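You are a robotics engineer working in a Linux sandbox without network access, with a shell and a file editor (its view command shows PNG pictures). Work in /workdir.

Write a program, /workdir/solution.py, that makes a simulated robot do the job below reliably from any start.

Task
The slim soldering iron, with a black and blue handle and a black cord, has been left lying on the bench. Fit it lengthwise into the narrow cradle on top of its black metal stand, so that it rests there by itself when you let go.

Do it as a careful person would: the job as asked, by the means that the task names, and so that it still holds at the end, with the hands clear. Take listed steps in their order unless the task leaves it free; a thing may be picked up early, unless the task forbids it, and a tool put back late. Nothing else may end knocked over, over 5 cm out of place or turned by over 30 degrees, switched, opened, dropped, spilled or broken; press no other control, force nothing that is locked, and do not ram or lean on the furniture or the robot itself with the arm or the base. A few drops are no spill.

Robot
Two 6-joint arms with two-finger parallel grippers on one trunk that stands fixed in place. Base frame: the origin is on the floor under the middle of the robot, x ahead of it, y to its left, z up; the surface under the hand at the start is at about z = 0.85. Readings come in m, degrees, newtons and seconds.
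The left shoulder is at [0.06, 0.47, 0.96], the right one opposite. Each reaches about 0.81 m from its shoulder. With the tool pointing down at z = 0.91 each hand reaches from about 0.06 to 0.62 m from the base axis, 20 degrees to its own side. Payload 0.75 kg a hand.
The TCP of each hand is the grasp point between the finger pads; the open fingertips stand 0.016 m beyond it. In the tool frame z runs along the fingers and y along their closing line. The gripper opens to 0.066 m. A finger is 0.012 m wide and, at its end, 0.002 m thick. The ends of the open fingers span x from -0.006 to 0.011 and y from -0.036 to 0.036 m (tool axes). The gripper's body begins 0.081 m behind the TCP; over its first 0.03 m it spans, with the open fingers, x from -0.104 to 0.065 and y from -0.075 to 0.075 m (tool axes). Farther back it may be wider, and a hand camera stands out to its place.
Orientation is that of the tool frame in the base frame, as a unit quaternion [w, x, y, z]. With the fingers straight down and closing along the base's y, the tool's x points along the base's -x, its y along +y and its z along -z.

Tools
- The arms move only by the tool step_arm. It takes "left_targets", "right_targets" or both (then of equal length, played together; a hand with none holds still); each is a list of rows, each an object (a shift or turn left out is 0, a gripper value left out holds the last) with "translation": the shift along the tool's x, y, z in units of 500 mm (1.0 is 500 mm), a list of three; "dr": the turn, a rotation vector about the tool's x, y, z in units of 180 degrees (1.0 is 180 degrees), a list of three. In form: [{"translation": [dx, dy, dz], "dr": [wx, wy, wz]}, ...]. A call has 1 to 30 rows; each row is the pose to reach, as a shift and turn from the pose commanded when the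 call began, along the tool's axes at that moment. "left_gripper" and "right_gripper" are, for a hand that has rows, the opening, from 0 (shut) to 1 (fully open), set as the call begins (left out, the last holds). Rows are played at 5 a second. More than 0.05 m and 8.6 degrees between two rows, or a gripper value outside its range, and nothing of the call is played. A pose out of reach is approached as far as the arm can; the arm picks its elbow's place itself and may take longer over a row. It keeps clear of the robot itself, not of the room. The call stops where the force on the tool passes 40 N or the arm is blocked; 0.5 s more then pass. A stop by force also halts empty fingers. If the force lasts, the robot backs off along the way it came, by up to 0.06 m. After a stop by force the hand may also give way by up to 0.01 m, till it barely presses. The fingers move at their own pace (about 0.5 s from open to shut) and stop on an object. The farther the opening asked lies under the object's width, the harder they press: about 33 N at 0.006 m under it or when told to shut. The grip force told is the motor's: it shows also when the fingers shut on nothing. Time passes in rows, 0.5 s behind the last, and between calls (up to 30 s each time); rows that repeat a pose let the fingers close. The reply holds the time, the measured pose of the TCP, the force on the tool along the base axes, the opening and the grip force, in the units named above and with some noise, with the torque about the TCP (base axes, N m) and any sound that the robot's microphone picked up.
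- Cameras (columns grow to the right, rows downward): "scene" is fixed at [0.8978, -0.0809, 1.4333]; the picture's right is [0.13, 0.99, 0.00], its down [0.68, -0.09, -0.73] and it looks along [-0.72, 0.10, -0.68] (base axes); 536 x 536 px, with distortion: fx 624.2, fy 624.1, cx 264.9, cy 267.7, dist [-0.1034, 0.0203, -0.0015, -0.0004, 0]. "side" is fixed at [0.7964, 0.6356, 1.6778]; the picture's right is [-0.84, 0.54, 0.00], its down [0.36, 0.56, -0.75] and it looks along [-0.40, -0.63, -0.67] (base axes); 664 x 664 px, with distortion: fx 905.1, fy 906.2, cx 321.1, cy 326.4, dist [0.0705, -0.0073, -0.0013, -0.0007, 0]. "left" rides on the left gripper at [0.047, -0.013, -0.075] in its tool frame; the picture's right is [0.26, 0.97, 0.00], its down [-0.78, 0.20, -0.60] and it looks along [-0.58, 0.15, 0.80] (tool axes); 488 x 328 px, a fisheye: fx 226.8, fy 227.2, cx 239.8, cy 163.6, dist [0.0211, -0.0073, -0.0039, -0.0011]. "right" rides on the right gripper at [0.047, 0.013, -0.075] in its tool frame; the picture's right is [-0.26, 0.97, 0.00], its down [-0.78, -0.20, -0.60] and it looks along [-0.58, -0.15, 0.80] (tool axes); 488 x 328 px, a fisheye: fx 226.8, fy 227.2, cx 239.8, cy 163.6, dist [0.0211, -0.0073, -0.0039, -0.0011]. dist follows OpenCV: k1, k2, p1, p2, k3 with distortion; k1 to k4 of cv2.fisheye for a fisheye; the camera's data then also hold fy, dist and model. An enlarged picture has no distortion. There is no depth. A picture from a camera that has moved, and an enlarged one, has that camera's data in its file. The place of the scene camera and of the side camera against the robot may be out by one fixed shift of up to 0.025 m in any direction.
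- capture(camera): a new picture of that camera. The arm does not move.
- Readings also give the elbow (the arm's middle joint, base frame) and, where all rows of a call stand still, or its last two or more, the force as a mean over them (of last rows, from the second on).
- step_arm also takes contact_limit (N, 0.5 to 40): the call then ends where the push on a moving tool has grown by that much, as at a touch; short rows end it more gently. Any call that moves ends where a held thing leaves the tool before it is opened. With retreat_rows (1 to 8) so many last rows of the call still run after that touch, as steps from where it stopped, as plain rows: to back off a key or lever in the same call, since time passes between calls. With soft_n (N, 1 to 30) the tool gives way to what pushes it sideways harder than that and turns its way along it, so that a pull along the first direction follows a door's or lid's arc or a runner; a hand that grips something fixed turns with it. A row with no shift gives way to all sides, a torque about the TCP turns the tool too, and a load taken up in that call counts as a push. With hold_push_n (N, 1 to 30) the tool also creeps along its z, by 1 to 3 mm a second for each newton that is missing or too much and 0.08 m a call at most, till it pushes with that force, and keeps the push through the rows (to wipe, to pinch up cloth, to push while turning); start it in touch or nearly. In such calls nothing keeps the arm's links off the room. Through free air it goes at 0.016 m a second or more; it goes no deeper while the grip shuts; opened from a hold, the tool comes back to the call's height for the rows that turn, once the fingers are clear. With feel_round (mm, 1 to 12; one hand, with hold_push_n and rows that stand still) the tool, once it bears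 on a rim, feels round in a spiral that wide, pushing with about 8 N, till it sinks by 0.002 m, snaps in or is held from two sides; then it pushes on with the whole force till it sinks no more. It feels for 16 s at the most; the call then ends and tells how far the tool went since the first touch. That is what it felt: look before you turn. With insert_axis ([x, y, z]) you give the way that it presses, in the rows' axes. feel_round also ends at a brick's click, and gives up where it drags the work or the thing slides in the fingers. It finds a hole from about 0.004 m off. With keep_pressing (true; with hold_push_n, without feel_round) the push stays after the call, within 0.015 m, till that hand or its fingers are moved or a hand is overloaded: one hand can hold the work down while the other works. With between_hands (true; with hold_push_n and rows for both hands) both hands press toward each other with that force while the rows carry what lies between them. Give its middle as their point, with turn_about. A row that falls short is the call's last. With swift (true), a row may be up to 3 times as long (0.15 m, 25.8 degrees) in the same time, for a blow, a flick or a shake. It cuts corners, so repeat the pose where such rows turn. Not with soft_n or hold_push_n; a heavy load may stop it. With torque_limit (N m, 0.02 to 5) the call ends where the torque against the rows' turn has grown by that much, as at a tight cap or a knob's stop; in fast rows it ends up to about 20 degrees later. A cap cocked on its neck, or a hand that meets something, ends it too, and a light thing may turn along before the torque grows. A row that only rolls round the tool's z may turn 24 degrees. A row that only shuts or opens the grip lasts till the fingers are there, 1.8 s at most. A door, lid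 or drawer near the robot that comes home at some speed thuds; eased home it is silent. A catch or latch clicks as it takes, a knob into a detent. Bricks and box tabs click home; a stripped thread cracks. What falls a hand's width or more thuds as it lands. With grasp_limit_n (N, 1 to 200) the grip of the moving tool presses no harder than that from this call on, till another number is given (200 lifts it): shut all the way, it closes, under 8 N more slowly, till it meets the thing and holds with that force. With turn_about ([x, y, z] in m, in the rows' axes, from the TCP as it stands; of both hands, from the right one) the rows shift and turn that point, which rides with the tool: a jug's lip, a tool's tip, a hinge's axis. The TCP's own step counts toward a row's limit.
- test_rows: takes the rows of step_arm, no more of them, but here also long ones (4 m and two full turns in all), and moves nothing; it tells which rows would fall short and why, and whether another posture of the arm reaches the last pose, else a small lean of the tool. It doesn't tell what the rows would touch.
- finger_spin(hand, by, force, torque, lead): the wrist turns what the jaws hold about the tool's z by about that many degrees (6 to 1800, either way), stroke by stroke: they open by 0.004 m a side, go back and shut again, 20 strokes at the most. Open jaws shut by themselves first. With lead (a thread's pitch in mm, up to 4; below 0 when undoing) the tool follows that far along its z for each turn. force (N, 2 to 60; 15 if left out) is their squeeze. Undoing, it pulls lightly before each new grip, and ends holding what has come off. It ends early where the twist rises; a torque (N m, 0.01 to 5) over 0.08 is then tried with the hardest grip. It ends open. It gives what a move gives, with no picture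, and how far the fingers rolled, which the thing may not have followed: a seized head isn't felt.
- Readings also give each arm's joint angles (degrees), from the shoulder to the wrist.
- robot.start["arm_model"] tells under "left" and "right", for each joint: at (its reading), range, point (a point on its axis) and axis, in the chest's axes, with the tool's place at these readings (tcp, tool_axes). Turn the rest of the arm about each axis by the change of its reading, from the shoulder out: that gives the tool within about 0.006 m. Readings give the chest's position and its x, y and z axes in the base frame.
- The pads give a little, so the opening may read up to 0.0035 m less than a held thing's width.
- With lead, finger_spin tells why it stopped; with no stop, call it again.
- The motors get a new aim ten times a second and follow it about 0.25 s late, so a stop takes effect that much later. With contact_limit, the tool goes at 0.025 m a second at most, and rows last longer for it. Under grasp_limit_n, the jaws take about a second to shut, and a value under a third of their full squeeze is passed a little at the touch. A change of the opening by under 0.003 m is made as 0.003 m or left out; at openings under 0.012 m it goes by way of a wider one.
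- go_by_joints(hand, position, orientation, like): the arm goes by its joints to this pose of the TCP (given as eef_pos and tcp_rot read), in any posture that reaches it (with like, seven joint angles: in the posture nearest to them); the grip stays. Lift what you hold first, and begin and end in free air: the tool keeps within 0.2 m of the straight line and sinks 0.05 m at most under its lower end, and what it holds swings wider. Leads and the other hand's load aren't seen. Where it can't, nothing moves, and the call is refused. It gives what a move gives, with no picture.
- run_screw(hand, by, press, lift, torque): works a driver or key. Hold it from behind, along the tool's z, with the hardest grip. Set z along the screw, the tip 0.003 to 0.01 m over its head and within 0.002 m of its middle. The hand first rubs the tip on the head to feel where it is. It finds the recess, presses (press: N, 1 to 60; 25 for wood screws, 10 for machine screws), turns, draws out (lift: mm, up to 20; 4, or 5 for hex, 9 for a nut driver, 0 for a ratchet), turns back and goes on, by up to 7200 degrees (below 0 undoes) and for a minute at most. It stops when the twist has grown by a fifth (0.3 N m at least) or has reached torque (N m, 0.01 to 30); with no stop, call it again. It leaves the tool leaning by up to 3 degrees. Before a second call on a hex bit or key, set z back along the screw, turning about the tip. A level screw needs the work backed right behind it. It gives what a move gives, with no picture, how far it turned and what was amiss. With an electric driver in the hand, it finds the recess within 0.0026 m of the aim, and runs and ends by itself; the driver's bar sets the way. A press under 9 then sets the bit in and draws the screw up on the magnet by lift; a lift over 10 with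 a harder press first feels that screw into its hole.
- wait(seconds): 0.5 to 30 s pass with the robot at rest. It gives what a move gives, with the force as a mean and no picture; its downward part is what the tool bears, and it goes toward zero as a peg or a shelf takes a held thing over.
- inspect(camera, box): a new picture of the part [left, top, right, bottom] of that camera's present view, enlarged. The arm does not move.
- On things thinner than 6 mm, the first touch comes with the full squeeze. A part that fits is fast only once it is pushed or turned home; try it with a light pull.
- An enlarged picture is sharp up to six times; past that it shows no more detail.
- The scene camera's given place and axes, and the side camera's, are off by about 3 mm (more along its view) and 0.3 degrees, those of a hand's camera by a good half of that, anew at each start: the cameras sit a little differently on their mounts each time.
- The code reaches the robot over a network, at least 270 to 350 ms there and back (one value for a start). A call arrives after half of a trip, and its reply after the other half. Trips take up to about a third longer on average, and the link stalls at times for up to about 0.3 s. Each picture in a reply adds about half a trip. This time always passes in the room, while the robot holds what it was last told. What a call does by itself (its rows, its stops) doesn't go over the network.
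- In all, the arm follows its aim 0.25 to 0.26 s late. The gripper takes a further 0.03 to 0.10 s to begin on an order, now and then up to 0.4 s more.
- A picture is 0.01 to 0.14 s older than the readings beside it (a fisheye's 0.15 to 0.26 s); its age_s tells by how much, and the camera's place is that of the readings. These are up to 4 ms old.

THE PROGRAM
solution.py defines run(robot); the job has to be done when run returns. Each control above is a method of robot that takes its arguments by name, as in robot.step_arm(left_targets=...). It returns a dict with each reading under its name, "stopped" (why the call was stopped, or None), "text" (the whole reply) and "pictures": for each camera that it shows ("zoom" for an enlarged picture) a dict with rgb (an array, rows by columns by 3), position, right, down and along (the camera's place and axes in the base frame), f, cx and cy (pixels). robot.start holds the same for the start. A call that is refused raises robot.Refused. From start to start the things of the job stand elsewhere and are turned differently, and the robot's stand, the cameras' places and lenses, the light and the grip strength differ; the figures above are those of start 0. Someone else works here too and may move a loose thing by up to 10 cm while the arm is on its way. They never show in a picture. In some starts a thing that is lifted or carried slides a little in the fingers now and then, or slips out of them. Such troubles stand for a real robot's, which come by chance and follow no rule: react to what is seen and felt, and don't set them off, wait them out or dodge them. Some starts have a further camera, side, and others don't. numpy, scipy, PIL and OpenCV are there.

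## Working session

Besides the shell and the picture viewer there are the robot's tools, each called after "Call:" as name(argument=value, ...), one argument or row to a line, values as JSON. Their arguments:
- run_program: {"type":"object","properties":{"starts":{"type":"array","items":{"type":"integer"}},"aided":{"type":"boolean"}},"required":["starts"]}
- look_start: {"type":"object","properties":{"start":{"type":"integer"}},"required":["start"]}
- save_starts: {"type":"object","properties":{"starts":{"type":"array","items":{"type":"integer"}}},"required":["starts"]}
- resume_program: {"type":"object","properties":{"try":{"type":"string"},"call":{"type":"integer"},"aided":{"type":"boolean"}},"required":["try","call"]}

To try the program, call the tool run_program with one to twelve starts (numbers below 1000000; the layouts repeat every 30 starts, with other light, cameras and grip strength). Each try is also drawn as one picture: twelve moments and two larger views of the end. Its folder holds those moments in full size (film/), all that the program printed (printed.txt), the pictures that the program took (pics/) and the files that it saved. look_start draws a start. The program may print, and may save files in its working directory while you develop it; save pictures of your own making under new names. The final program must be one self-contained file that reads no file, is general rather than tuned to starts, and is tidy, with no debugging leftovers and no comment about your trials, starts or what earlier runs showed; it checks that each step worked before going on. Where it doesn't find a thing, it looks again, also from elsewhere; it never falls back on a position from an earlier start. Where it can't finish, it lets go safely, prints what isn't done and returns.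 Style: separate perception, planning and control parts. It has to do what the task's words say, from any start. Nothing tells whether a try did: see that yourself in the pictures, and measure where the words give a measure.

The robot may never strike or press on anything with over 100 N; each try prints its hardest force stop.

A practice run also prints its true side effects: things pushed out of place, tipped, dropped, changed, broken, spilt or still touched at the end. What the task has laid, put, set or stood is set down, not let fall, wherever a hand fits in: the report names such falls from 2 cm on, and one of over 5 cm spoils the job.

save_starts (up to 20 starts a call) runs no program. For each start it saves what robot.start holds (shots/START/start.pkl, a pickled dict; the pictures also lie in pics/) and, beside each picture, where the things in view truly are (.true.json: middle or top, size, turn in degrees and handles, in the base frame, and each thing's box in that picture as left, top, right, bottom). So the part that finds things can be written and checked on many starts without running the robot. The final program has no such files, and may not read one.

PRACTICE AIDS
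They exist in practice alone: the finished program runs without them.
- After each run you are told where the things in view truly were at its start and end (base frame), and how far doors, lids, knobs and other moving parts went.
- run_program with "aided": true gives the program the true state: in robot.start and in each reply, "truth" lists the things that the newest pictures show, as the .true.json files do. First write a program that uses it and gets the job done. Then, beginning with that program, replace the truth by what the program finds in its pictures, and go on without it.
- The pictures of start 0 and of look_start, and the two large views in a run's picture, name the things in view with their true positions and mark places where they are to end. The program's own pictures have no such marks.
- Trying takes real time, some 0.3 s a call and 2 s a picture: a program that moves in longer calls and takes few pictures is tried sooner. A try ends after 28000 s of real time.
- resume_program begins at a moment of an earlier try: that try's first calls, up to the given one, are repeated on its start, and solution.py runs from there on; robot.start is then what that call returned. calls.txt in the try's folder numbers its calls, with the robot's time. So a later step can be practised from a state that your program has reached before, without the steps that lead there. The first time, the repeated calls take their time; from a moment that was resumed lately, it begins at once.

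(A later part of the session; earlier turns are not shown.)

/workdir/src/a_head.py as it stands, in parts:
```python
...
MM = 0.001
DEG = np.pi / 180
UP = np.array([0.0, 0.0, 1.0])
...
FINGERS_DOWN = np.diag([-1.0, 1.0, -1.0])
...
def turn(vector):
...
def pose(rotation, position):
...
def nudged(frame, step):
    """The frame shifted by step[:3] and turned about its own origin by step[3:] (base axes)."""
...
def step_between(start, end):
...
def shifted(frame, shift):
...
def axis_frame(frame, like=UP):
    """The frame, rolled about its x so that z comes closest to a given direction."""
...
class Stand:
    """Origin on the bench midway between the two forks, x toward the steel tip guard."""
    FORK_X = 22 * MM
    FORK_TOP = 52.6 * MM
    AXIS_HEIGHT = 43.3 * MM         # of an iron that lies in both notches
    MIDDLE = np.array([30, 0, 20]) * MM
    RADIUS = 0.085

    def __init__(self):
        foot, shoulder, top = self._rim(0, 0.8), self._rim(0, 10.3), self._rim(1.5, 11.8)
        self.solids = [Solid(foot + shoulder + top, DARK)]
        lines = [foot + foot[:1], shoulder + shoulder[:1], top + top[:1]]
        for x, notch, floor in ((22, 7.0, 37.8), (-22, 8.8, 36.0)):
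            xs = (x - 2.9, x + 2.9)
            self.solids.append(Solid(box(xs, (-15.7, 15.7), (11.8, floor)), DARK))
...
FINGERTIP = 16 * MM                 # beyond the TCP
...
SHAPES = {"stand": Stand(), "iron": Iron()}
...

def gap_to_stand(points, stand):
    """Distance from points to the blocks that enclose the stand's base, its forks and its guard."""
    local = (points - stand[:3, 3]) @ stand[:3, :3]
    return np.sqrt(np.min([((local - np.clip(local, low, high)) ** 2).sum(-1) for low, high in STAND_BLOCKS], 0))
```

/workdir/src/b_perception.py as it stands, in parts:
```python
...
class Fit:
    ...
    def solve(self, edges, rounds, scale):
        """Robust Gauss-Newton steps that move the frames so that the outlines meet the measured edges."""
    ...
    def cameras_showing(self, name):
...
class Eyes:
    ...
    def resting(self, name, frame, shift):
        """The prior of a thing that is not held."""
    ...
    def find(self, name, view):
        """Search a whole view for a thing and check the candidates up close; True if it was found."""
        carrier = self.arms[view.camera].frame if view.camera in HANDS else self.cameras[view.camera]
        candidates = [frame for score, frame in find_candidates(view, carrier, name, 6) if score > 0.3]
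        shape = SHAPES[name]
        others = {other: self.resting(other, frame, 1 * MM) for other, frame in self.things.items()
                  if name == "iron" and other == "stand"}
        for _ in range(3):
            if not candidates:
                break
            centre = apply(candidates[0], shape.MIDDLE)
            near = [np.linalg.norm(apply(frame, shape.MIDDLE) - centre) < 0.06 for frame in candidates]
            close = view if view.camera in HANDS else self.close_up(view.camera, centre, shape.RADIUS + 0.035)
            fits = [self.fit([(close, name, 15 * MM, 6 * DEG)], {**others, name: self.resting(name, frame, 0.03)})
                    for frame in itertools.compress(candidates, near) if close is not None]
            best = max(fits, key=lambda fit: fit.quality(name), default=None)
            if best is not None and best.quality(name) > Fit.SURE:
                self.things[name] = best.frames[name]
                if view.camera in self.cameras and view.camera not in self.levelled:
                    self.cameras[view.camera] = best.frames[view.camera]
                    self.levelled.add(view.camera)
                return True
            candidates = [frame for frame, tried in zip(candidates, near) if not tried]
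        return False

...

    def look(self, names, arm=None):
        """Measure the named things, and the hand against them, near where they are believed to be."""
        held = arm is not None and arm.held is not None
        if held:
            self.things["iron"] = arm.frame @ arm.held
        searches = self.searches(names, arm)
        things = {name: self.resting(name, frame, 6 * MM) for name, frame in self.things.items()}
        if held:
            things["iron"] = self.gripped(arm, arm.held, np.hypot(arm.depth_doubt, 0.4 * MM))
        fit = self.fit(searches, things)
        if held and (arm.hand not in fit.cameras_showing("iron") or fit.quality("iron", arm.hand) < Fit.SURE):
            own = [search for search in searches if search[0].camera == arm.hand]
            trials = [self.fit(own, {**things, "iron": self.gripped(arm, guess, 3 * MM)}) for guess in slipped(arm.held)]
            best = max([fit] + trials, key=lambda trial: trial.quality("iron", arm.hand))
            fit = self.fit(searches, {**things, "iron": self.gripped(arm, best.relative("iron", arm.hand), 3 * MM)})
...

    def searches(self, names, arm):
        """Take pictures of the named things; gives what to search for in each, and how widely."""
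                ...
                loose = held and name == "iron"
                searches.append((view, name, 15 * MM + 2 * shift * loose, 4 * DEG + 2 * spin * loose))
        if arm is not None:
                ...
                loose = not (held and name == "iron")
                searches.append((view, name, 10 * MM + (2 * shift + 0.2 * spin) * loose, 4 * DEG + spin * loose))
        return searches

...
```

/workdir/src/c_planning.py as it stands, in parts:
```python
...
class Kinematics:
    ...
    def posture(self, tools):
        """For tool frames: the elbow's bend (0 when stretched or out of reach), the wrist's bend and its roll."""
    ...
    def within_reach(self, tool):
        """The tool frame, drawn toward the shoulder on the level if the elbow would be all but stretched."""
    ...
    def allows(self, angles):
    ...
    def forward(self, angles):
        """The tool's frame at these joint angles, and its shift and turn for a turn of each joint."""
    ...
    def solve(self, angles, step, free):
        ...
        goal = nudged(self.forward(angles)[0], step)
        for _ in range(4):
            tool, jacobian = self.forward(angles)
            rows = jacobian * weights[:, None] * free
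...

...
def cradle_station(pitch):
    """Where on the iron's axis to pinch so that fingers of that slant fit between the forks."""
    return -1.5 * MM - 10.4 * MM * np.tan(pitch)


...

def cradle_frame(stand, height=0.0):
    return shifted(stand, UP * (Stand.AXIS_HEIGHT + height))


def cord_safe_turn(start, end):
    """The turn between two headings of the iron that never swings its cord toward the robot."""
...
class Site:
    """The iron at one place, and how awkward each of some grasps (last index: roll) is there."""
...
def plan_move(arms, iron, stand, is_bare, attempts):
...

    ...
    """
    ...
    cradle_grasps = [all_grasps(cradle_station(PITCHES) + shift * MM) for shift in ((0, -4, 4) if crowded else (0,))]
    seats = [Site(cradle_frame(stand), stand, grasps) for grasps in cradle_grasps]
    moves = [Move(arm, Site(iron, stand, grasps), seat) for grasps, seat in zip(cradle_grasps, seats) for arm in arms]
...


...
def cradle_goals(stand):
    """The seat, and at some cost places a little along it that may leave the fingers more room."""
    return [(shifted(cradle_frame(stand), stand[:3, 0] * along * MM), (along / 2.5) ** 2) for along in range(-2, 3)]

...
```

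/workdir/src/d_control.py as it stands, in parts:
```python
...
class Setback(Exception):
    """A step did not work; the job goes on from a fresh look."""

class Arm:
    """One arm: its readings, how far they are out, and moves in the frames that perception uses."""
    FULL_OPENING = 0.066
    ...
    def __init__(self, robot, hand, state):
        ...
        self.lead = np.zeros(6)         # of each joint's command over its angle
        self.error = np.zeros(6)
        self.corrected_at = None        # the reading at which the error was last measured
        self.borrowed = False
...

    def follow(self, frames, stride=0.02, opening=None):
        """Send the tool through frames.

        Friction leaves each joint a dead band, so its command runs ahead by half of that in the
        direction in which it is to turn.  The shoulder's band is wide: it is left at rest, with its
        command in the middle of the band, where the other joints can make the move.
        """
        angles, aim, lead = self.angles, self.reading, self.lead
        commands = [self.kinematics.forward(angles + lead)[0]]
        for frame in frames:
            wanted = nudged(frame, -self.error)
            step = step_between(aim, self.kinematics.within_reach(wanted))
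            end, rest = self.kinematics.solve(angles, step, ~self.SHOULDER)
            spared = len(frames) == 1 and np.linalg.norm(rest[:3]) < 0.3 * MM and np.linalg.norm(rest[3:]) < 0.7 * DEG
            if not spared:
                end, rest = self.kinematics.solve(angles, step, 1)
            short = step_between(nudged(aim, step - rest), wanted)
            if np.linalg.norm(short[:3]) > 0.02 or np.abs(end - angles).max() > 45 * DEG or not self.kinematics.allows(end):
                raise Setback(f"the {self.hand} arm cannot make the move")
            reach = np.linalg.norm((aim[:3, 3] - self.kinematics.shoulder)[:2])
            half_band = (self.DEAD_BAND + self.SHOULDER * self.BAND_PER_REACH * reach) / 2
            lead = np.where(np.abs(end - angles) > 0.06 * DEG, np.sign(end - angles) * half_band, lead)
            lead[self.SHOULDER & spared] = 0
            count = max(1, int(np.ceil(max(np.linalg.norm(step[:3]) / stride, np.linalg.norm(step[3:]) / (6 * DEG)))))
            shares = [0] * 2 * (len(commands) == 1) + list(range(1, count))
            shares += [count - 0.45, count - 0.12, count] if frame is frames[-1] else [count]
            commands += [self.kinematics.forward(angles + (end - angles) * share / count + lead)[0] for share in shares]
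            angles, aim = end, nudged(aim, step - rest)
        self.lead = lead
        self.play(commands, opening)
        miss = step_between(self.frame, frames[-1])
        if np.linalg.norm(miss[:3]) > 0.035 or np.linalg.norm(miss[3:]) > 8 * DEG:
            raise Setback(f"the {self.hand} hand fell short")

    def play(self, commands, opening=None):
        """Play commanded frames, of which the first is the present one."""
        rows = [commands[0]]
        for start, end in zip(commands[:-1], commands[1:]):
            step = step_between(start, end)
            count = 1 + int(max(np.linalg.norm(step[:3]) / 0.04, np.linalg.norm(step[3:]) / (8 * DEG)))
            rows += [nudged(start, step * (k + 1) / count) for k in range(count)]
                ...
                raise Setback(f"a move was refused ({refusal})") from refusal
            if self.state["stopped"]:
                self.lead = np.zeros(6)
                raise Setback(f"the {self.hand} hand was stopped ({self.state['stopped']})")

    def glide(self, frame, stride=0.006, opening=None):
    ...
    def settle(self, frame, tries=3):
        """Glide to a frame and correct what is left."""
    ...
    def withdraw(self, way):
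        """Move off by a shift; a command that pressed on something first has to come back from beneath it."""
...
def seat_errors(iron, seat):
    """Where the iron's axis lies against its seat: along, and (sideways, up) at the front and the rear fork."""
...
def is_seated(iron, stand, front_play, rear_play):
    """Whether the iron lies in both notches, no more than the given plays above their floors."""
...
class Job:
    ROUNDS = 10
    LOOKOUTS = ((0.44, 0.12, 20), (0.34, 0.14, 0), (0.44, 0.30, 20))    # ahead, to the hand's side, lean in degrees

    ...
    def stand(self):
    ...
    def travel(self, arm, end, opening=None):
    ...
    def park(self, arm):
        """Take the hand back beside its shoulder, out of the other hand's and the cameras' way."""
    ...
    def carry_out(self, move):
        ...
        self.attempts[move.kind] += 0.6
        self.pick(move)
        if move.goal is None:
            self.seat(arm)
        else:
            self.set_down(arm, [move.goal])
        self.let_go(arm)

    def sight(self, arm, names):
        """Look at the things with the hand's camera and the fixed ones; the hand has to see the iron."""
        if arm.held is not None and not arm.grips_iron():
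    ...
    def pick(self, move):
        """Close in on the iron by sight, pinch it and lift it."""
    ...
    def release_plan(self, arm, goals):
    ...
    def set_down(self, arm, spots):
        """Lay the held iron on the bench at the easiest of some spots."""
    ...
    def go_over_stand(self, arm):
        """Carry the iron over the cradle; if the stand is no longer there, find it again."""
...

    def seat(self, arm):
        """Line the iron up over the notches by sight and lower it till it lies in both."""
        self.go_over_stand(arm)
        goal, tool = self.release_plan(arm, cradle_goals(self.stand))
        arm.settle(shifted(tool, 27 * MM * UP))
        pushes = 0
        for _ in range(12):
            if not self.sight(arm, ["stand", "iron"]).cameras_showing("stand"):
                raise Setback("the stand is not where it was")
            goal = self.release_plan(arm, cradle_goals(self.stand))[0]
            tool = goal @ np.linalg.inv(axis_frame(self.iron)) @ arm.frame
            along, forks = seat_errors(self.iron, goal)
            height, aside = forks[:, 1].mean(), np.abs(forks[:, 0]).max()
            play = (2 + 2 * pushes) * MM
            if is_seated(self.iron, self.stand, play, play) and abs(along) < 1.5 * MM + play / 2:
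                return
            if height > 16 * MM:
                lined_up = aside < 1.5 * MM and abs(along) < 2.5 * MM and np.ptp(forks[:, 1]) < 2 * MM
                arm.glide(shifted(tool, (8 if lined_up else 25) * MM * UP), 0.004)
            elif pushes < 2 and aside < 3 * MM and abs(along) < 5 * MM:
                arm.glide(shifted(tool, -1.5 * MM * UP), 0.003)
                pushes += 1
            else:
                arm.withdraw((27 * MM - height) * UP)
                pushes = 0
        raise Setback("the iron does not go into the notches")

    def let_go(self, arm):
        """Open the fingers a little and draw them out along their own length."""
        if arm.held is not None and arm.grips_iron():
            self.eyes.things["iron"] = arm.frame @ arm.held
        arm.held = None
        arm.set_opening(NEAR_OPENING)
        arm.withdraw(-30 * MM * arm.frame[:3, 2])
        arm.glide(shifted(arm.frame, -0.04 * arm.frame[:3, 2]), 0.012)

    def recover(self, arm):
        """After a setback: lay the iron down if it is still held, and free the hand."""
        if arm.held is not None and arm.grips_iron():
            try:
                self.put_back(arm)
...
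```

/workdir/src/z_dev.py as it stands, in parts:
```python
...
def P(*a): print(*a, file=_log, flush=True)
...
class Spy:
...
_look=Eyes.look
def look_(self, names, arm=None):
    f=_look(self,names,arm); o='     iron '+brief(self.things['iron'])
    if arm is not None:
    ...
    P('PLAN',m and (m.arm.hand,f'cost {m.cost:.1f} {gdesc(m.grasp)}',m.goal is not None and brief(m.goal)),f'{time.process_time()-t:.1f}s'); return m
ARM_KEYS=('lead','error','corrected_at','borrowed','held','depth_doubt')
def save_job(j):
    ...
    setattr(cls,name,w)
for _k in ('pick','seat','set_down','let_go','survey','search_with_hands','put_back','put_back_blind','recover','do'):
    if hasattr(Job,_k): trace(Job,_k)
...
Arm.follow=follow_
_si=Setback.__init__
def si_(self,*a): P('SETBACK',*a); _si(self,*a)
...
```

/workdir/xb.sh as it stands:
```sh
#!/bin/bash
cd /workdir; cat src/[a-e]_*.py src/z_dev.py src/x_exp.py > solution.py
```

```bash
cd /workdir && cp -r src src_v1 && python3 - <<'E'
def sub(path, pairs):
    s=open(path).read()
    for a,b in pairs:
        assert s.count(a)==1,(path,a,s.count(a))
        s=s.replace(a,b)
    open(path,'w').write(s)

sub('src/a_head.py',[
("""    AXIS_HEIGHT = 43.3 * MM         # of an iron that lies in both notches
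""","""    AXIS_HEIGHT = 43.3 * MM         # of an iron that lies in both notches
    HOOKED = -4 * MM                # where along them it lies with its collar against the front fork
"""),
("""def gap_to_stand(points, stand):""",'''def cradle_frame(stand, along=0.0):
    """The frame of an iron that lies in the cradle."""
    return shifted(stand, stand[:3, 0] * along + UP * Stand.AXIS_HEIGHT)


def gap_to_stand(points, stand):'''),
])
sub('src/c_planning.py',[
('''def cradle_frame(stand, height=0.0):
    return shifted(stand, UP * (Stand.AXIS_HEIGHT + height))


''',''),
("    return -1.5 * MM - 10.4 * MM * np.tan(pitch)\n","    return 2.5 * MM - 12 * MM * np.tan(pitch)\n"),
("seats = [Site(cradle_frame(stand), stand, grasps) for grasps in cradle_grasps]","seats = [Site(cradle_frame(stand, 0.75 * Stand.HOOKED), stand, grasps) for grasps in cradle_grasps]"),
('''    """The seat, and at some cost places a little along it that may leave the fingers more room."""
    return [(shifted(cradle_frame(stand), stand[:3, 0] * along * MM), (along / 2.5) ** 2) for along in range(-2, 3)]''',
'''    """The seat where the collar keeps the cord from pulling the iron out, and dearer ones with other finger room."""
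    return [(cradle_frame(stand, Stand.HOOKED + ahead * MM), ahead / 1.5) for ahead in range(7)]'''),
])
sub('src/b_perception.py',[
("""        shape = SHAPES[name]
        others = {other: self.resting(other, frame, 1 * MM) for other, frame in self.things.items()
                  if name == "iron" and other == "stand"}
""","""        shape, others = SHAPES[name], {}
        if name == "iron" and "stand" in self.things:
            others["stand"] = self.resting("stand", self.things["stand"], 1 * MM)
            candidates.append(cradle_frame(self.things["stand"]))
"""),
("        for _ in range(3):\n            if not candidates:","        for _ in range(4):\n            if not candidates:"),
("things = {name: self.resting(name, frame, 6 * MM) for name, frame in self.things.items()}",
 "things = {name: self.resting(name, frame, (2 if arm is None else 6) * MM) for name, frame in self.things.items()}"),
("    def look(self, names, arm=None):\n        \"\"\"Measure the named things, and the hand against them, near where they are believed to be.\"\"\"",
 "    def look(self, names, arm=None, swing=4 * DEG):\n        \"\"\"Measure the named things, and the hand against them, near where they are believed to be.\"\"\""),
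("searches = self.searches(names, arm)","searches = self.searches(names, arm, swing)"),
("def searches(self, names, arm):","def searches(self, names, arm, swing):"),
("15 * MM + 2 * shift * loose, 4 * DEG + 2 * spin * loose","15 * MM + 2 * shift * loose, swing + 2 * spin * loose"),
("* loose, 4 * DEG + spin * loose","* loose, swing + spin * loose"),
])
s=open('src/d_control.py').read()
a=s.index('    def follow(self'); b=s.index('    def play(self')
s=s[:a]+'''    def follow(self, frames, stride=0.02, opening=None):
        """Send the tool through frames.

        With the elbow nearly straight, the joints' friction reads as a level force that may stop a move
        in free air; from such a stop it goes on with less strain.
        """
        while True:
            try:
                self.play([self.kinematics.forward(angles)[0] for angles in self.commands(frames, stride)], opening)
                break
            except ForceStop:
                bend = self.kinematics.posture(self.reading)[0]
                if not self.easy_bend - 5 * DEG < bend < 65 * DEG or abs(self.state[self.hand + "_ft_force"][2]) > 16:
                    raise
                self.easy_bend = bend + 12 * DEG
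                frames = frames[np.argmin([np.linalg.norm(step_between(self.frame, frame)) for frame in frames]):]
        miss = step_between(self.frame, frames[-1])
        if np.linalg.norm(miss[:3]) > 0.035 or np.linalg.norm(miss[3:]) > 8 * DEG:
            raise Setback(f"the {self.hand} hand fell short")

    def commands(self, frames, stride):
        """Joint commands that take the tool through frames, beginning with the present one.

        Friction leaves each joint a dead band, so its command runs ahead by half of that in the
        direction in which it is to turn.  The shoulder's band is wide: it is left at rest, with its
        command in the middle of the band, where the other joints can make the move.
        """
        angles, aim, lead = self.angles, self.reading, self.lead
        commands = [angles + lead]
        for frame in frames:
            wanted = nudged(frame, -self.error)
            step = step_between(aim, self.kinematics.within_reach(wanted))
            end, rest = self.kinematics.solve(angles, step, ~self.SHOULDER)
            spared = len(frames) == 1 and np.linalg.norm(rest[:3]) < 0.3 * MM and np.linalg.norm(rest[3:]) < 0.7 * DEG
            if not spared:
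                end, rest = self.kinematics.solve(angles, step, 1)
            reached = nudged(aim, step - rest)
            if (np.linalg.norm(step_between(reached, wanted)[:3]) > 0.02 or np.abs(end - angles).max() > 45 * DEG
                    or not self.kinematics.allows(end)):
                raise Setback(f"the {self.hand} arm cannot make the move")
            reach = np.linalg.norm((aim[:3, 3] - self.kinematics.shoulder)[:2])
            half_band = (self.DEAD_BAND + self.SHOULDER * self.BAND_PER_REACH * reach) / 2
            lead = np.where(np.abs(end - angles) > 0.06 * DEG, np.sign(end - angles) * half_band, lead)
            lead[self.SHOULDER & spared] = 0
            shoulder_rise, elbow_rise = (self.kinematics.forward(angles)[1][2] * lead)[1:3]
            bend = self.kinematics.posture(np.array([aim, reached]))[0].min()
            if shoulder_rise * elbow_rise < 0 and bend < self.easy_bend:
                first = self.SHOULDER ^ (elbow_rise > 0)
                commands += self.by_turns(angles, end, lead, first)
                lead = lead * ~first
            else:
                count = 1 + int(max(np.linalg.norm(step[:3]) / stride, np.linalg.norm(step[3:]) / (6 * DEG)))
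                shares = [0] * 2 * (len(commands) == 1) + list(range(1, count))
                shares += [count - 0.45, count - 0.12, count] if frame is frames[-1] else [count]
                commands += [angles + (end - angles) * share / count + lead for share in shares]
            angles, aim = end, reached
        self.lead = lead
        return commands

    @staticmethod
    def by_turns(start, end, lead, first):
        """Joint commands that turn the first joints and the others in alternate small steps."""
        count = 1 + int(max(abs(end - start)[1] / (1.2 * DEG), np.abs(end - start).max() / (5 * DEG)))
        angles, commands = start, []
        for moving in (first, ~first) * count:
            commands.append(angles + lead * moving)
            angles = angles + (end - start) / count * moving
            commands += [angles + lead * moving] * 2
        return commands

'''+s[b:]
open('src/d_control.py','w').write(s)
sub('src/d_control.py',[
('''class Arm:
''','''class ForceStop(Setback):
    """The robot stopped a move for the force that it read."""


class Arm:
'''),
("""        self.error = np.zeros(6)
""","""        self.easy_bend = 42 * DEG       # of the elbow; under it, shoulder and elbow do not strain against each other
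        self.error = np.zeros(6)
"""),
("""            if self.state["stopped"]:
                self.lead = np.zeros(6)
                raise Setback(f"the {self.hand} hand was stopped ({self.state['stopped']})")
""","""            reason = self.state["stopped"]
            if reason:
                self.lead = np.zeros(6)
                raise (ForceStop if "force" in reason else Setback)(f"the {self.hand} hand was stopped ({reason})")
"""),
("    ROUNDS = 10\n","    ROUNDS = 14\n"),
("""        self.pick(move)
        if move.goal is None:
            self.seat(arm)
        else:
            self.set_down(arm, [move.goal])
        self.let_go(arm)
""","""        self.pick(move)
        if move.goal is None:
            self.seat(arm)
            self.let_go(arm)
            self.level(arm)
        else:
            self.set_down(arm, [move.goal])
            self.let_go(arm)
"""),
])
s=open('src/d_control.py').read()
a=s.index('    def seat(self'); b=s.index('    def let_go(self')
s=s[:a]+'''    def seat(self, arm):
        """Line the iron up over the notches by sight, and lower it till it lies in both with its collar hooked."""
        self.go_over_stand(arm)
        goal, tool = self.release_plan(arm, cradle_goals(self.stand))
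        clear = self.stand[:3, 0] * max(0.0, -1.5 * MM - seat_errors(goal, cradle_frame(self.stand))[0])
        arm.settle(shifted(tool, clear + 27 * MM * UP))
        pushes = 0
        for _ in range(14):
            if not self.sight(arm, ["stand", "iron"]).cameras_showing("stand"):
                raise Setback("the stand is not where it was")
            goal = self.release_plan(arm, cradle_goals(self.stand))[0]
            tool = goal @ np.linalg.inv(axis_frame(self.iron)) @ arm.frame
            along, forks = seat_errors(self.iron, goal)
            height, aside = forks[:, 1].mean(), np.abs(forks[:, 0]).max()
            play = (1.2 + 1.3 * pushes) * MM
            if is_seated(self.iron, self.stand, play, play) and (along < 1 * MM or pushes == 3):
                return
            if height > 13 * MM:
                lined_up = (aside < 1.5 * MM and abs(along - np.linalg.norm(clear)) < 2.2 * MM
                            and np.ptp(forks[:, 1]) < 2 * MM)
                arm.glide(shifted(tool, clear + (7 if lined_up else 25) * MM * UP), 0.004)
            elif pushes < 3 and aside < 3 * MM and abs(along) < 7 * MM:
                arm.glide(shifted(tool, -0.7 * MM * self.stand[:3, 0] - 1.5 * MM * UP), 0.003)
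                pushes += 1
            else:
                arm.withdraw((27 * MM - height) * UP)
                pushes = 0
        raise Setback("the iron does not go into the notches")

    def level(self, arm):
        """If the cord has tipped the iron nose up, press it down and lift off so slowly that it does not swing."""
        def is_tipped():
            fit = self.eyes.look(["stand", "iron"], arm, 12 * DEG)
            return (all(arm.hand in fit.cameras_showing(name) for name in SHAPES)
                    and is_seated(self.iron, self.stand, 15 * MM, 4 * MM)
                    and not is_seated(self.iron, self.stand, 4.5 * MM, 4 * MM))

        def fingertips_at(height):
            spot = cradle_frame(self.stand, 4 * MM)[:3, 3] + height * UP
            return pose(arm.frame[:3, :3], spot - FINGERTIP * arm.frame[:3, 2])

        if is_tipped():
            arm.glide(fingertips_at(30 * MM), opening=4 * MM)
            if is_tipped():
                arm.settle(fingertips_at(22 * MM))
                arm.glide(fingertips_at(5.5 * MM), 0.002)
                arm.glide(fingertips_at(20 * MM), 0.0006)
            arm.withdraw(-45 * MM * arm.frame[:3, 2])
            self.eyes.look(["stand", "iron"], arm)

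'''+s[b:]
open('src/d_control.py','w').write(s)
sub('src/z_dev.py',[("def look_(self, names, arm=None):\n    f=_look(self,names,arm)","def look_(self, names, arm=None, *a):\n    f=_look(self,names,arm,*a)"),
("('pick','seat','set_down','let_go','survey',","('pick','seat','set_down','let_go','level','survey',"),
("ARM_KEYS=('lead',","ARM_KEYS=('easy_bend','lead',"),
("_si=Setback","_bt=Arm.by_turns\ndef bt_(*a):\n    c=_bt(*a); P('       by turns',len(c)); return c\nArm.by_turns=staticmethod(bt_)\n_si=Setback")])
E
cat > src/x_exp.py <<'E'
def run(robot):
    robot=Spy(robot); j=Job(robot); arm=j.arms['right']
    j.park(j.arms['left'])
    R=turn(UP*0.85)@turn([0,-28*DEG,0])@FINGERS_DOWN
    d=np.array([np.cos(.85),np.sin(.85),0]); s=arm.kinematics.shoulder*[1,1,0]
    def at(r,z=0.95): return pose(R,s+d*r+UP*z)
    for eb in (0,42):
        for r,z in ((.6,.95),(.64,.95),(.66,.95),(.64,.95),(.665,.93),(.665,.96),(.675,.95),(.6,.95)):
            arm.easy_bend=eb*DEG; n=robot.n; t=robot.t
            try:
                if r==.6 and robot.n<3: j.travel(arm,at(r,z))
                else: arm.glide(at(r,z),0.007)
                o='ok'
            except Setback as e: o='STOP'
            print(eb,r,z,o,'calls',robot.n-n,f't {robot.t-t:.0f} el',round(arm.state['right_joint angles'][3]),'F',np.round(arm.state['right_ft_force']),'off',step_between(at(r,z),arm.frame)[:3]*1e3)
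E
./xb.sh
```

```text
(no output)
```

Call:
run_program(
  starts=[28],
  aided=true,
)

```text
start 28: the program ran to its end; ended at 83 s after 19 calls; force stops 0; side effects: none; picture: runs/027_start28/film.png
truly, at the start (base frame, m): soldering iron middle [0.565, 0.131, 0.859], turned -175.0 degrees; iron cradle top [0.48, -0.086, 0.886], turned -90.0 degrees; iron stand middle [0.48, -0.117, 0.876], turned -90.0 degrees; new carbon filter middle [0.39, -0.388, 0.856], turned 0.0 degrees; scrap tin middle [0.35, 0.35, 0.87], turned -90.0 degrees; meter lead middle [0.61, 0.964, 0.854]
truly, at the end (base frame, m): soldering iron middle [0.565, 0.131, 0.859], turned -175.0 degrees; iron cradle top [0.48, -0.086, 0.886], turned -90.0 degrees; iron stand middle [0.48, -0.117, 0.876], turned -90.0 degrees; scrap tin middle [0.35, 0.35, 0.87], turned -90.0 degrees; reset button middle [0.615, 0.233, 0.867], slid to -0.0 (shut 0.0, open 0.002); soldering mat middle [0.752, 0.021, 0.852], turned -90.0 degrees; iron cord middle [0.774, 0.126, 0.872]; oscilloscope probe middle [0.726, -0.16, 0.855], turned 0.0 degrees; probe cable middle [0.638, -0.228, 0.852]; circuit board middle [0.717, 0.306, 0.863], turned -90.0 degrees; board power switch middle [0.616, 0.383, 0.873], slid to 0.0 (shut 0.0, open 0.005); pulled capacitor middle [0.596, 0.418, 0.855], turned 105.0 degrees; pulled capacitor middle [0.61, 0.449, 0.855], turned -56.0 degrees; pulled capacitor middle [0.621, 0.423, 0.855], turned 129.0 degrees; clear tip cover middle [0.888, 0.136, 0.858], turned -90.0 degrees; brass wool pot middle [0.905, -0.035, 0.867], turned -90.0 degrees
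truly, parts that move: board power switch slides from 0 (shut) to 5 (open) mm: 0 at the start, 0 to 0 on the way, 0 at the end; reset button slides from 0 (shut) to 2 (open) mm: -0 at the start, -0 to -0 on the way, -0 at the end
0 0.6 0.95 ok calls 1 t 5 el 68 F [-13. -16.  -0.] off [ 0.3  0.1 -5.6]
0 0.64 0.95 ok calls 1 t 3 el 50 F [-20. -23.  -5.] off [ 0.4 -0.9 -2.5]
0 0.66 0.95 ok calls 1 t 2 el 37 F [-19. -21.  -2.] off [ 0.5 -1.3 -0.7]
0 0.64 0.95 ok calls 1 t 2 el 50 F [24. 26.  3.] off [-0.2  1.5  0.1]
0 0.665 0.93 ok calls 1 t 3 el 39 F [-23. -26.  -5.] off [ 0.  -1.   0.7]
0 0.665 0.96 ok calls 1 t 3 el 28 F [9. 9. 7.] off [-0.6  1.2 -3.5]
0 0.675 0.95 ok calls 1 t 2 el 20 F [-18. -20.  -3.] off [ 0.4 -1.2  3.3]
0 0.6 0.95 STOP calls 0 t 0 el 20 F [-18. -20.  -3.] off [49.9 55.1  3.3]
42 0.6 0.95 STOP calls 0 t 0 el 20 F [-18. -20.  -3.] off [49.9 55.1  3.3]
42 0.64 0.95 ok calls 3 t 18 el 51 F [15. 16.  5.] off [-0.2  0.1 -1.5]
42 0.66 0.95 ok calls 2 t 9 el 38 F [-8. -6.  2.] off [-0.7 -0.3  2.2]
42 0.64 0.95 ok calls 2 t 9 el 50 F [18. 19.  4.] off [-0.4  1.  -5.8]
42 0.665 0.93 ok calls 2 t 10 el 38 F [0. 1. 4.] off [ 1.1 -0.9  7.2]
42 0.665 0.96 ok calls 1 t 3 el 30 F [-25. -26.  -6.] off [-0.3 -1.  -6.1]
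42 0.675 0.95 ok calls 1 t 7 el 19 F [7. 8. 5.] off [-0.4  1.3 -1.9]
42 0.6 0.95 STOP calls 0 t 0 el 19 F [7. 8. 5.] off [49.1 57.6 -1.9]
```

```bash
cd /workdir && python3 - <<'E'
s=open('src/x_exp.py').read()
s=s.replace("((.6,.95),(.64,.95),(.66,.95),(.64,.95),(.665,.93),(.665,.96),(.675,.95),(.6,.95))","((.6,.95),(.66,.91),(.675,.90),(.66,.93),(.675,.90),(.675,.94),(.65,.95),(.68,.90),(.65,.93))").replace("arm.glide(at(r,z),0.007)","arm.glide(at(r,z),0.02)").replace("arm.easy_bend=eb*DEG","arm.easy_bend=(eb or 10)*DEG").replace("'calls'","round(arm.easy_bend/DEG),'calls'").replace("o='STOP'","o='STOP'+str(e)[:40]")
open('src/x_exp.py','w').write(s)
E
./xb.sh
```

```text
(no output)
```

Call:
run_program(
  starts=[28],
  aided=true,
)

```text
start 28: the program ran to its end; ended at 82 s after 22 calls; force stops 5, the hardest at 40 N; side effects: none; picture: runs/028_start28/film.png
truly, at the start (base frame, m): soldering iron middle [0.565, 0.131, 0.859], turned -175.0 degrees; iron cradle top [0.48, -0.086, 0.886], turned -90.0 degrees; iron stand middle [0.48, -0.117, 0.876], turned -90.0 degrees; new carbon filter middle [0.39, -0.388, 0.856], turned 0.0 degrees; scrap tin middle [0.35, 0.35, 0.87], turned -90.0 degrees; meter lead middle [0.61, 0.964, 0.854]
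truly, at the end (base frame, m): soldering iron middle [0.565, 0.131, 0.859], turned -175.0 degrees; iron cradle top [0.48, -0.086, 0.886], turned -90.0 degrees; iron stand middle [0.48, -0.117, 0.876], turned -90.0 degrees; scrap tin middle [0.35, 0.35, 0.87], turned -90.0 degrees; reset button middle [0.615, 0.233, 0.867], slid to -0.0 (shut 0.0, open 0.002); soldering mat middle [0.752, 0.021, 0.852], turned -90.0 degrees; iron cord middle [0.774, 0.126, 0.872]; oscilloscope probe middle [0.726, -0.16, 0.855], turned 0.0 degrees; probe cable middle [0.638, -0.228, 0.852]; circuit board middle [0.717, 0.306, 0.863], turned -90.0 degrees; board power switch middle [0.616, 0.383, 0.873], slid to 0.0 (shut 0.0, open 0.005); pulled capacitor middle [0.596, 0.418, 0.855], turned 105.0 degrees; clear tip cover middle [0.888, 0.136, 0.858], turned -90.0 degrees; pulled capacitor middle [0.61, 0.449, 0.855], turned -56.0 degrees; pulled capacitor middle [0.621, 0.423, 0.855], turned 129.0 degrees; brass wool pot middle [0.905, -0.035, 0.867], turned -90.0 degrees
truly, parts that move: board power switch slides from 0 (shut) to 5 (open) mm: 0 at the start, 0 to 0 on the way, 0 at the end; reset button slides from 0 (shut) to 2 (open) mm: -0 at the start, -0 to -0 on the way, -0 at the end
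0 0.6 0.95 ok 10 calls 1 t 5 el 67 F [-14. -16.  -1.] off [ 0.6  0.1 -5.2]
0 0.66 0.91 ok 10 calls 1 t 3 el 45 F [-23. -24.  -3.] off [ 0.7 -0.  -2.2]
0 0.675 0.9 ok 10 calls 1 t 2 el 36 F [-24. -28.  -3.] off [-0.8 -0.9 -1.3]
0 0.66 0.93 ok 10 calls 1 t 2 el 41 F [20. 22. -0.] off [-0.1 -0.3 -2.3]
0 0.675 0.9 ok 10 calls 1 t 2 el 34 F [-22. -26.  -3.] off [1.2 2.2 4.3]
0 0.675 0.94 ok 10 calls 1 t 2 el 28 F [-17. -20.  -6.] off [-0.3 -1.4  5.5]
0 0.65 0.95 ok 10 calls 1 t 2 el 44 F [26. 28.  4.] off [ 0.5  0.5 -7.4]
0 0.68 0.9 ok 10 calls 1 t 2 el 31 F [-24. -28.  -3.] off [-2.7  0.8  0.5]
0 0.65 0.93 STOPthe right hand was stopped (stopped in r 36 calls 2 t 6 el 37 F [6. 6. 2.] off [ 14.8  15.  -15. ]
42 0.6 0.95 STOPthe right hand was stopped (stopped in r 42 calls 1 t 3 el 38 F [-24. -26.  -5.] off [ 45.1  50.4 -28.2]
42 0.66 0.91 ok 42 calls 1 t 3 el 46 F [20. 22.  2.] off [ -0.9  -2.2 -20.4]
42 0.675 0.9 ok 42 calls 1 t 7 el 34 F [-14. -18.  -1.] off [0.3 1.7 6.7]
42 0.66 0.93 ok 42 calls 2 t 9 el 42 F [-2. -3. -2.] off [ 0.5 -1.  -1. ]
42 0.675 0.9 ok 42 calls 2 t 9 el 35 F [-13. -14.   0.] off [-0.5  0.1  1.8]
42 0.675 0.94 ok 42 calls 1 t 4 el 24 F [-21. -25.  -4.] off [ 0.4 -0.2 -2.6]
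42 0.65 0.95 STOPthe right hand was stopped (stopped in r 42 calls 1 t 6 el 32 F [16. 19.  6.] off [12.7 15.   2.9]
42 0.68 0.9 ok 42 calls 1 t 7 el 29 F [2. 2. 5.] off [ 0.4 -0.2  0.6]
42 0.65 0.93 STOPthe right hand was stopped (stopped in r 42 calls 1 t 2 el 29 F [-20. -23.  -3.] off [ 20.2  23.6 -13.9]
```

```bash
cd /workdir && cut -c1-200 runs/028_start28/log.txt
```

```text
       l go22 [ -36.4 -391.5  -28.8] 31.1 off [ 0.   0.8 -3.8] 1.0 F[-9  6 -6] el 112 wr 1
       r go15 [ 184.2   80.4 -141.8] 55.9 off [ 0.6  0.1 -5.2] 1.0 F[-14 -16  -1] el 67 wr 0
       r go1 [ 39.   44.9 -34.8] 1.0 off [ 0.7 -0.  -2.2] 0.3 F[-23 -24  -3] el 45 wr 0
       r go1 [ 9.2 11.3 -7.8] 0.3 off [-0.8 -0.9 -1.3] 0.4 F[-24 -28  -3] el 36 wr -0
       r go1 [ -9.1 -10.4  31.3] 0.4 off [-0.1 -0.3 -2.3] 0.7 F[20 22  0] el 41 wr -0
       r go1 [ 10.   11.6 -27.7] 0.7 off [1.2 2.2 4.3] 0.7 F[-22 -26  -3] el 34 wr 0
       r go1 [-1.2 -2.2 35.7] 0.7 off [-0.3 -1.4  5.5] 0.8 F[-17 -20  -6] el 28 wr -0
       r go1 [-16.2 -17.4   4.5] 0.8 off [ 0.5  0.5 -7.4] 0.5 F[26 28  4] el 44 wr 0
       r go1 [ 19.3  22.1 -42.6] 0.5 off [-2.7  0.8  0.5] 0.2 F[-24 -28  -3] el 31 wr 0
  !! call 10 step_arm stopped in row 5 (right hand): the force on the tool passed its limit at 40 N (the readings are from after the stop); the commanded pose is now the measured one []
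SETBACK the right hand was stopped (stopped in row 5 (right hand): the force on the tool passed its limit at 40 N (the readings are from after the stop); the commanded pose is now the measured one)
       by turns 48
  !! call 11 step_arm stopped in row 17 (right hand): the force on the tool passed its limit at 40 N (the readings are from after the stop); the commanded pose is now the measured one []
SETBACK the right hand was stopped (stopped in row 17 (right hand): the force on the tool passed its limit at 40 N (the readings are from after the stop); the commanded pose is now the measured one)
       r go1 [-17.1 -23.4  29.5] 0.2 off [ 14.8  15.  -15. ] 0.5 F[6 6 2] el 37 wr -0
       by turns 108
  !! call 12 step_arm stopped in row 9 (right hand): the force on the tool passed its limit at 40 N (the readings are from after the stop); the commanded pose is now the measured one []
SETBACK the right hand was stopped (stopped in row 9 (right hand): the force on the tool passed its limit at 40 N (the readings are from after the stop); the commanded pose is now the measured one)
       r go1 [-47.8 -52.5  35. ] 0.5 off [ 45.1  50.4 -28.2] 0.5 F[-24 -26  -5] el 38 wr -0
       by turns 12
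       r go1 [ -5.5  -5.4 -11.8] 0.5 off [ -0.9  -2.2 -20.4] 1.3 F[20 22  2] el 46 wr -0
       by turns 30
       r go1 [10.8 13.5 10.4] 1.3 off [0.3 1.7 6.7] 0.5 F[-14 -18  -1] el 34 wr -0
       by turns 36
       r go1 [-10.2 -13.   23.3] 0.5 off [ 0.5 -1.  -1. ] 0.3 F[-2 -3 -2] el 42 wr 0
       by turns 36
       r go1 [  9.4  12.3 -29. ] 0.3 off [-0.5  0.1  1.8] 0.3 F[-13 -14   0] el 35 wr -0
       by turns 18
       r go1 [ 0.5 -0.1 38.2] 0.3 off [ 0.4 -0.2 -2.6] 0.4 F[-21 -25  -4] el 24 wr 0
       by turns 66
  !! call 20 step_arm stopped in row 23 (right hand): the force on the tool passed its limit at 40 N (the readings are from after the stop); the commanded pose is now the measured one []
SETBACK the right hand was stopped (stopped in row 23 (right hand): the force on the tool passed its limit at 40 N (the readings are from after the stop); the commanded pose is now the measured one)
       r go1 [-16.9 -18.6  12.6] 0.4 off [12.7 15.   2.9] 1.2 F[16 19  6] el 32 wr 0
       by turns 30
       r go1 [  7.1   7.6 -52.9] 1.2 off [ 0.4 -0.2  0.6] 0.1 F[2 2 5] el 29 wr -0
       by turns 66
  !! call 22 step_arm stopped in row 4 (right hand): the force on the tool passed its limit at 40 N (the readings are from after the stop); the commanded pose is now the measured one []
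SETBACK the right hand was stopped (stopped in row 4 (right hand): the force on the tool passed its limit at 40 N (the readings are from after the stop); the commanded pose is now the measured one)
       r go1 [-20.2 -22.4  29.4] 0.1 off [ 20.2  23.6 -13.9] 1.2 F[-20 -23  -3] el 29 wr -0
```

```bash
cd /workdir && cat > src/x_exp.py <<'E'
def smooth_turns(start,end,lead,first):
    count = 1 + int(abs(end - start)[1] / (1.5 * DEG))
    angles, commands = start, []
    for moving in (first, ~first) * count:
        commands += [angles + lead * moving * k for k in (0,.5,1)]
        commands += [angles + (end - start) / count * moving * k + lead * moving for k in (.1,.3,.5,.7,.9,1,1)]
        angles = angles + (end - start) / count * moving
    return commands
Arm.by_turns=staticmethod(smooth_turns)
def follow1(self,frames,stride=0.02,opening=None):
    self.play([self.kinematics.forward(angles)[0] for angles in self.commands(frames, stride)], opening)
Arm.follow=follow1
def run(robot):
    robot=Spy(robot); j=Job(robot); arm=j.arms['right']
    j.park(j.arms['left'])
    R=turn(UP*0.85)@turn([0,-28*DEG,0])@FINGERS_DOWN
    d=np.array([np.cos(.85),np.sin(.85),0]); s=arm.kinematics.shoulder*[1,1,0]
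    def at(r,z=0.95): return pose(R,s+d*r+UP*z)
    arm.easy_bend=0; j.travel(arm,at(.62,.93))
    for eb,st in ((0,.007),(0,.003),(0,.0012),(50,.007)):
        o=''
        for rep in range(4):
            for r,z in ((.68,.90),(.65,.93)):
                arm.easy_bend=eb*DEG if r<.66 else 0
                for k in range(6):
                    try: arm.glide(at(r,z),st if r<.66 else .007); break
                    except Setback as e: o+='S'+str(e).split('row ')[-1][:2].strip()+f"@{arm.state['right_joint angles'][3]:.0f} "
                o+=f"{'in' if r<.66 else 'out'}{arm.state['right_joint angles'][3]:.0f}:{np.linalg.norm(arm.state['right_ft_force']):.0f} "
        print(eb,st,o)
E
./xb.sh
```

```text
(no output)
```

Call:
run_program(
  starts=[28,27],
  aided=true,
)

```text
start 28: the program ran to its end; ended at 314 s after 114 calls; force stops 84, the hardest at 40 N; side effects: none; picture: runs/029_start28/film.png
truly, at the start (base frame, m): soldering iron middle [0.565, 0.131, 0.859], turned -175.0 degrees; iron cradle top [0.48, -0.086, 0.886], turned -90.0 degrees; iron stand middle [0.48, -0.117, 0.876], turned -90.0 degrees; new carbon filter middle [0.39, -0.388, 0.856], turned 0.0 degrees; scrap tin middle [0.35, 0.35, 0.87], turned -90.0 degrees; meter lead middle [0.61, 0.964, 0.854]
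truly, at the end (base frame, m): soldering iron middle [0.565, 0.131, 0.859], turned -175.0 degrees; iron cradle top [0.48, -0.086, 0.886], turned -90.0 degrees; iron stand middle [0.48, -0.117, 0.876], turned -90.0 degrees; scrap tin middle [0.35, 0.35, 0.87], turned -90.0 degrees; reset button middle [0.615, 0.233, 0.867], slid to -0.0 (shut 0.0, open 0.002); soldering mat middle [0.752, 0.021, 0.852], turned -90.0 degrees; oscilloscope probe middle [0.726, -0.16, 0.855], turned 0.0 degrees; probe cable middle [0.638, -0.228, 0.852]; iron cord middle [0.774, 0.126, 0.872]; circuit board middle [0.717, 0.306, 0.863], turned -90.0 degrees; pulled capacitor middle [0.596, 0.418, 0.855], turned 105.0 degrees; board power switch middle [0.616, 0.383, 0.873], slid to 0.0 (shut 0.0, open 0.005); pulled capacitor middle [0.61, 0.449, 0.855], turned -56.0 degrees; pulled capacitor middle [0.621, 0.423, 0.855], turned 129.0 degrees; new carbon filter middle [0.39, -0.388, 0.856], turned 0.0 degrees; clear tip cover middle [0.888, 0.136, 0.858], turned -90.0 degrees
truly, parts that move: board power switch slides from 0 (shut) to 5 (open) mm: 0 at the start, 0 to 0 on the way, 0 at the end; reset button slides from 0 (shut) to 2 (open) mm: -0 at the start, -0 to -0 on the way, -0 at the end
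0 0.007 out28:36 S3@30 S5@33 S6@36 S5@39 S6@41 in47:36 out30:36 S4@32 S6@36 S5@39 in47:36 out29:15 S3@31 S5@34 S6@38 S6@41 in46:37 out30:37 S4@31 S5@35 S5@38 in48:37 
0 0.003 out30:36 S4@30 S5@31 S6@34 S6@35 S6@36 S6@38 in38:10 out29:37 S3@30 S5@31 S6@33 S6@34 S6@37 S6@38 in38:18 out29:36 S3@30 S6@32 S6@34 S6@35 S6@36 S6@37 in37:16 out28:35 S3@30 S4@32 S6@33 S6@35 S6@36 S6@37 in37:7 
0 0.0012 out29:8 S3@30 S6@31 S6@32 S8@33 S7@33 S9@36 in36:27 out30:15 S5@33 S9@34 S9@34 S8@35 S8@36 S9@37 in37:8 out30:7 S6@31 S8@32 S6@33 S7@33 S6@35 S8@35 in35:8 out33:27 S6@34 S7@34 S7@34 S6@35 S8@37 S9@37 in37:3 
50 0.007 out28:13 S9@29 S7@29 S16@32 S9@31 S8@30 S9@31 in31:26 out29:12 S5@30 S29@32 S8@32 S7@32 S10@32 S26@34 in34:26 out30:37 S12@29 S30@32 S11@32 S9@31 in48:3 out28:29 S5@30 S11@30 S12@30 S30@32 S26@35 in48:24

start 27: the program ran to its end; ended at 254 s after 113 calls; force stops 90, the hardest at 40 N; side effects: none; picture: runs/029_start27/film.png
truly, at the start (base frame, m): soldering iron middle [0.434, 0.065, 0.859], turned 179.0 degrees; iron cradle top [0.48, -0.036, 0.886], turned -90.0 degrees; iron stand middle [0.48, -0.067, 0.876], turned -90.0 degrees; scrap tin middle [0.35, 0.4, 0.87], turned -90.0 degrees; new carbon filter middle [0.39, -0.338, 0.856], turned 0.0 degrees; probe cable middle [0.638, -0.178, 0.852]
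truly, at the end (base frame, m): soldering iron middle [0.437, 0.046, 0.859], turned -171.0 degrees; iron cradle top [0.48, -0.036, 0.886], turned -90.0 degrees; iron stand middle [0.48, -0.067, 0.876], turned -90.0 degrees; scrap tin middle [0.35, 0.4, 0.87], turned -90.0 degrees; iron cord middle [0.721, 0.169, 0.868]; soldering mat middle [0.752, 0.071, 0.852], turned -90.0 degrees; oscilloscope probe middle [0.726, -0.11, 0.855], turned 0.0 degrees; probe cable middle [0.638, -0.178, 0.852]; circuit board middle [0.717, 0.356, 0.863], turned -90.0 degrees; solder wick spool middle [0.8, -0.205, 0.854], turned -90.0 degrees; new carbon filter middle [0.39, -0.338, 0.856], turned 0.0 degrees; brass wool pot middle [0.905, 0.015, 0.867], turned -90.0 degrees; new capacitor middle [0.852, -0.133, 0.855], turned -162.0 degrees; new capacitor middle [0.851, -0.156, 0.855], turned 171.0 degrees; new capacitor middle [0.851, -0.184, 0.855], turned -171.0 degrees; glass middle [0.921, 0.171, 0.891], turned -90.0 degrees
0 0.007 out28:28 S4@30 S5@33 S5@37 S5@39 S6@42 in47:35 out30:14 S4@32 S5@35 S5@39 S6@40 in47:37 out31:38 S3@32 S5@36 S5@38 S6@41 S6@43 in47:38 out30:17 S5@32 S5@36 S5@39 S6@41 in47:23 
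0 0.003 out30:39 S3@31 S4@32 S5@33 S5@35 S6@36 S6@38 in38:19 out29:37 S3@30 S6@34 S6@35 S5@35 S5@36 S5@37 in37:12 out30:39 S3@30 S6@33 S6@35 S6@36 S6@37 S6@38 in38:22 out29:25 S5@30 S5@32 S6@33 S6@34 S6@35 S6@36 in36:18 
0 0.0012 out28:5 S3@30 S5@31 S8@32 S9@32 S4@33 S10@34 in34:2 out29:5 S5@32 S4@33 S4@34 S6@35 S6@35 S7@36 in36:12 out32:31 S4@33 S5@34 S6@34 S7@36 S6@36 S4@37 in37:7 out29:39 S4@30 S5@32 S6@32 S6@32 S6@33 S4@34 in34:8 
50 0.007 out30:30 S9@30 S10@30 S6@31 S8@31 S2@34 S12@34 in34:19 out29:34 S9@29 S28@31 S9@31 S12@31 S7@31 S7@31 in31:26 out30:9 S6@30 S10@30 S9@30 S10@29 S11@28 S9@28 in28:24 out30:9 S8@30 S8@29 S7@30 S9@30 S11@29 S10@30 in30:23
```

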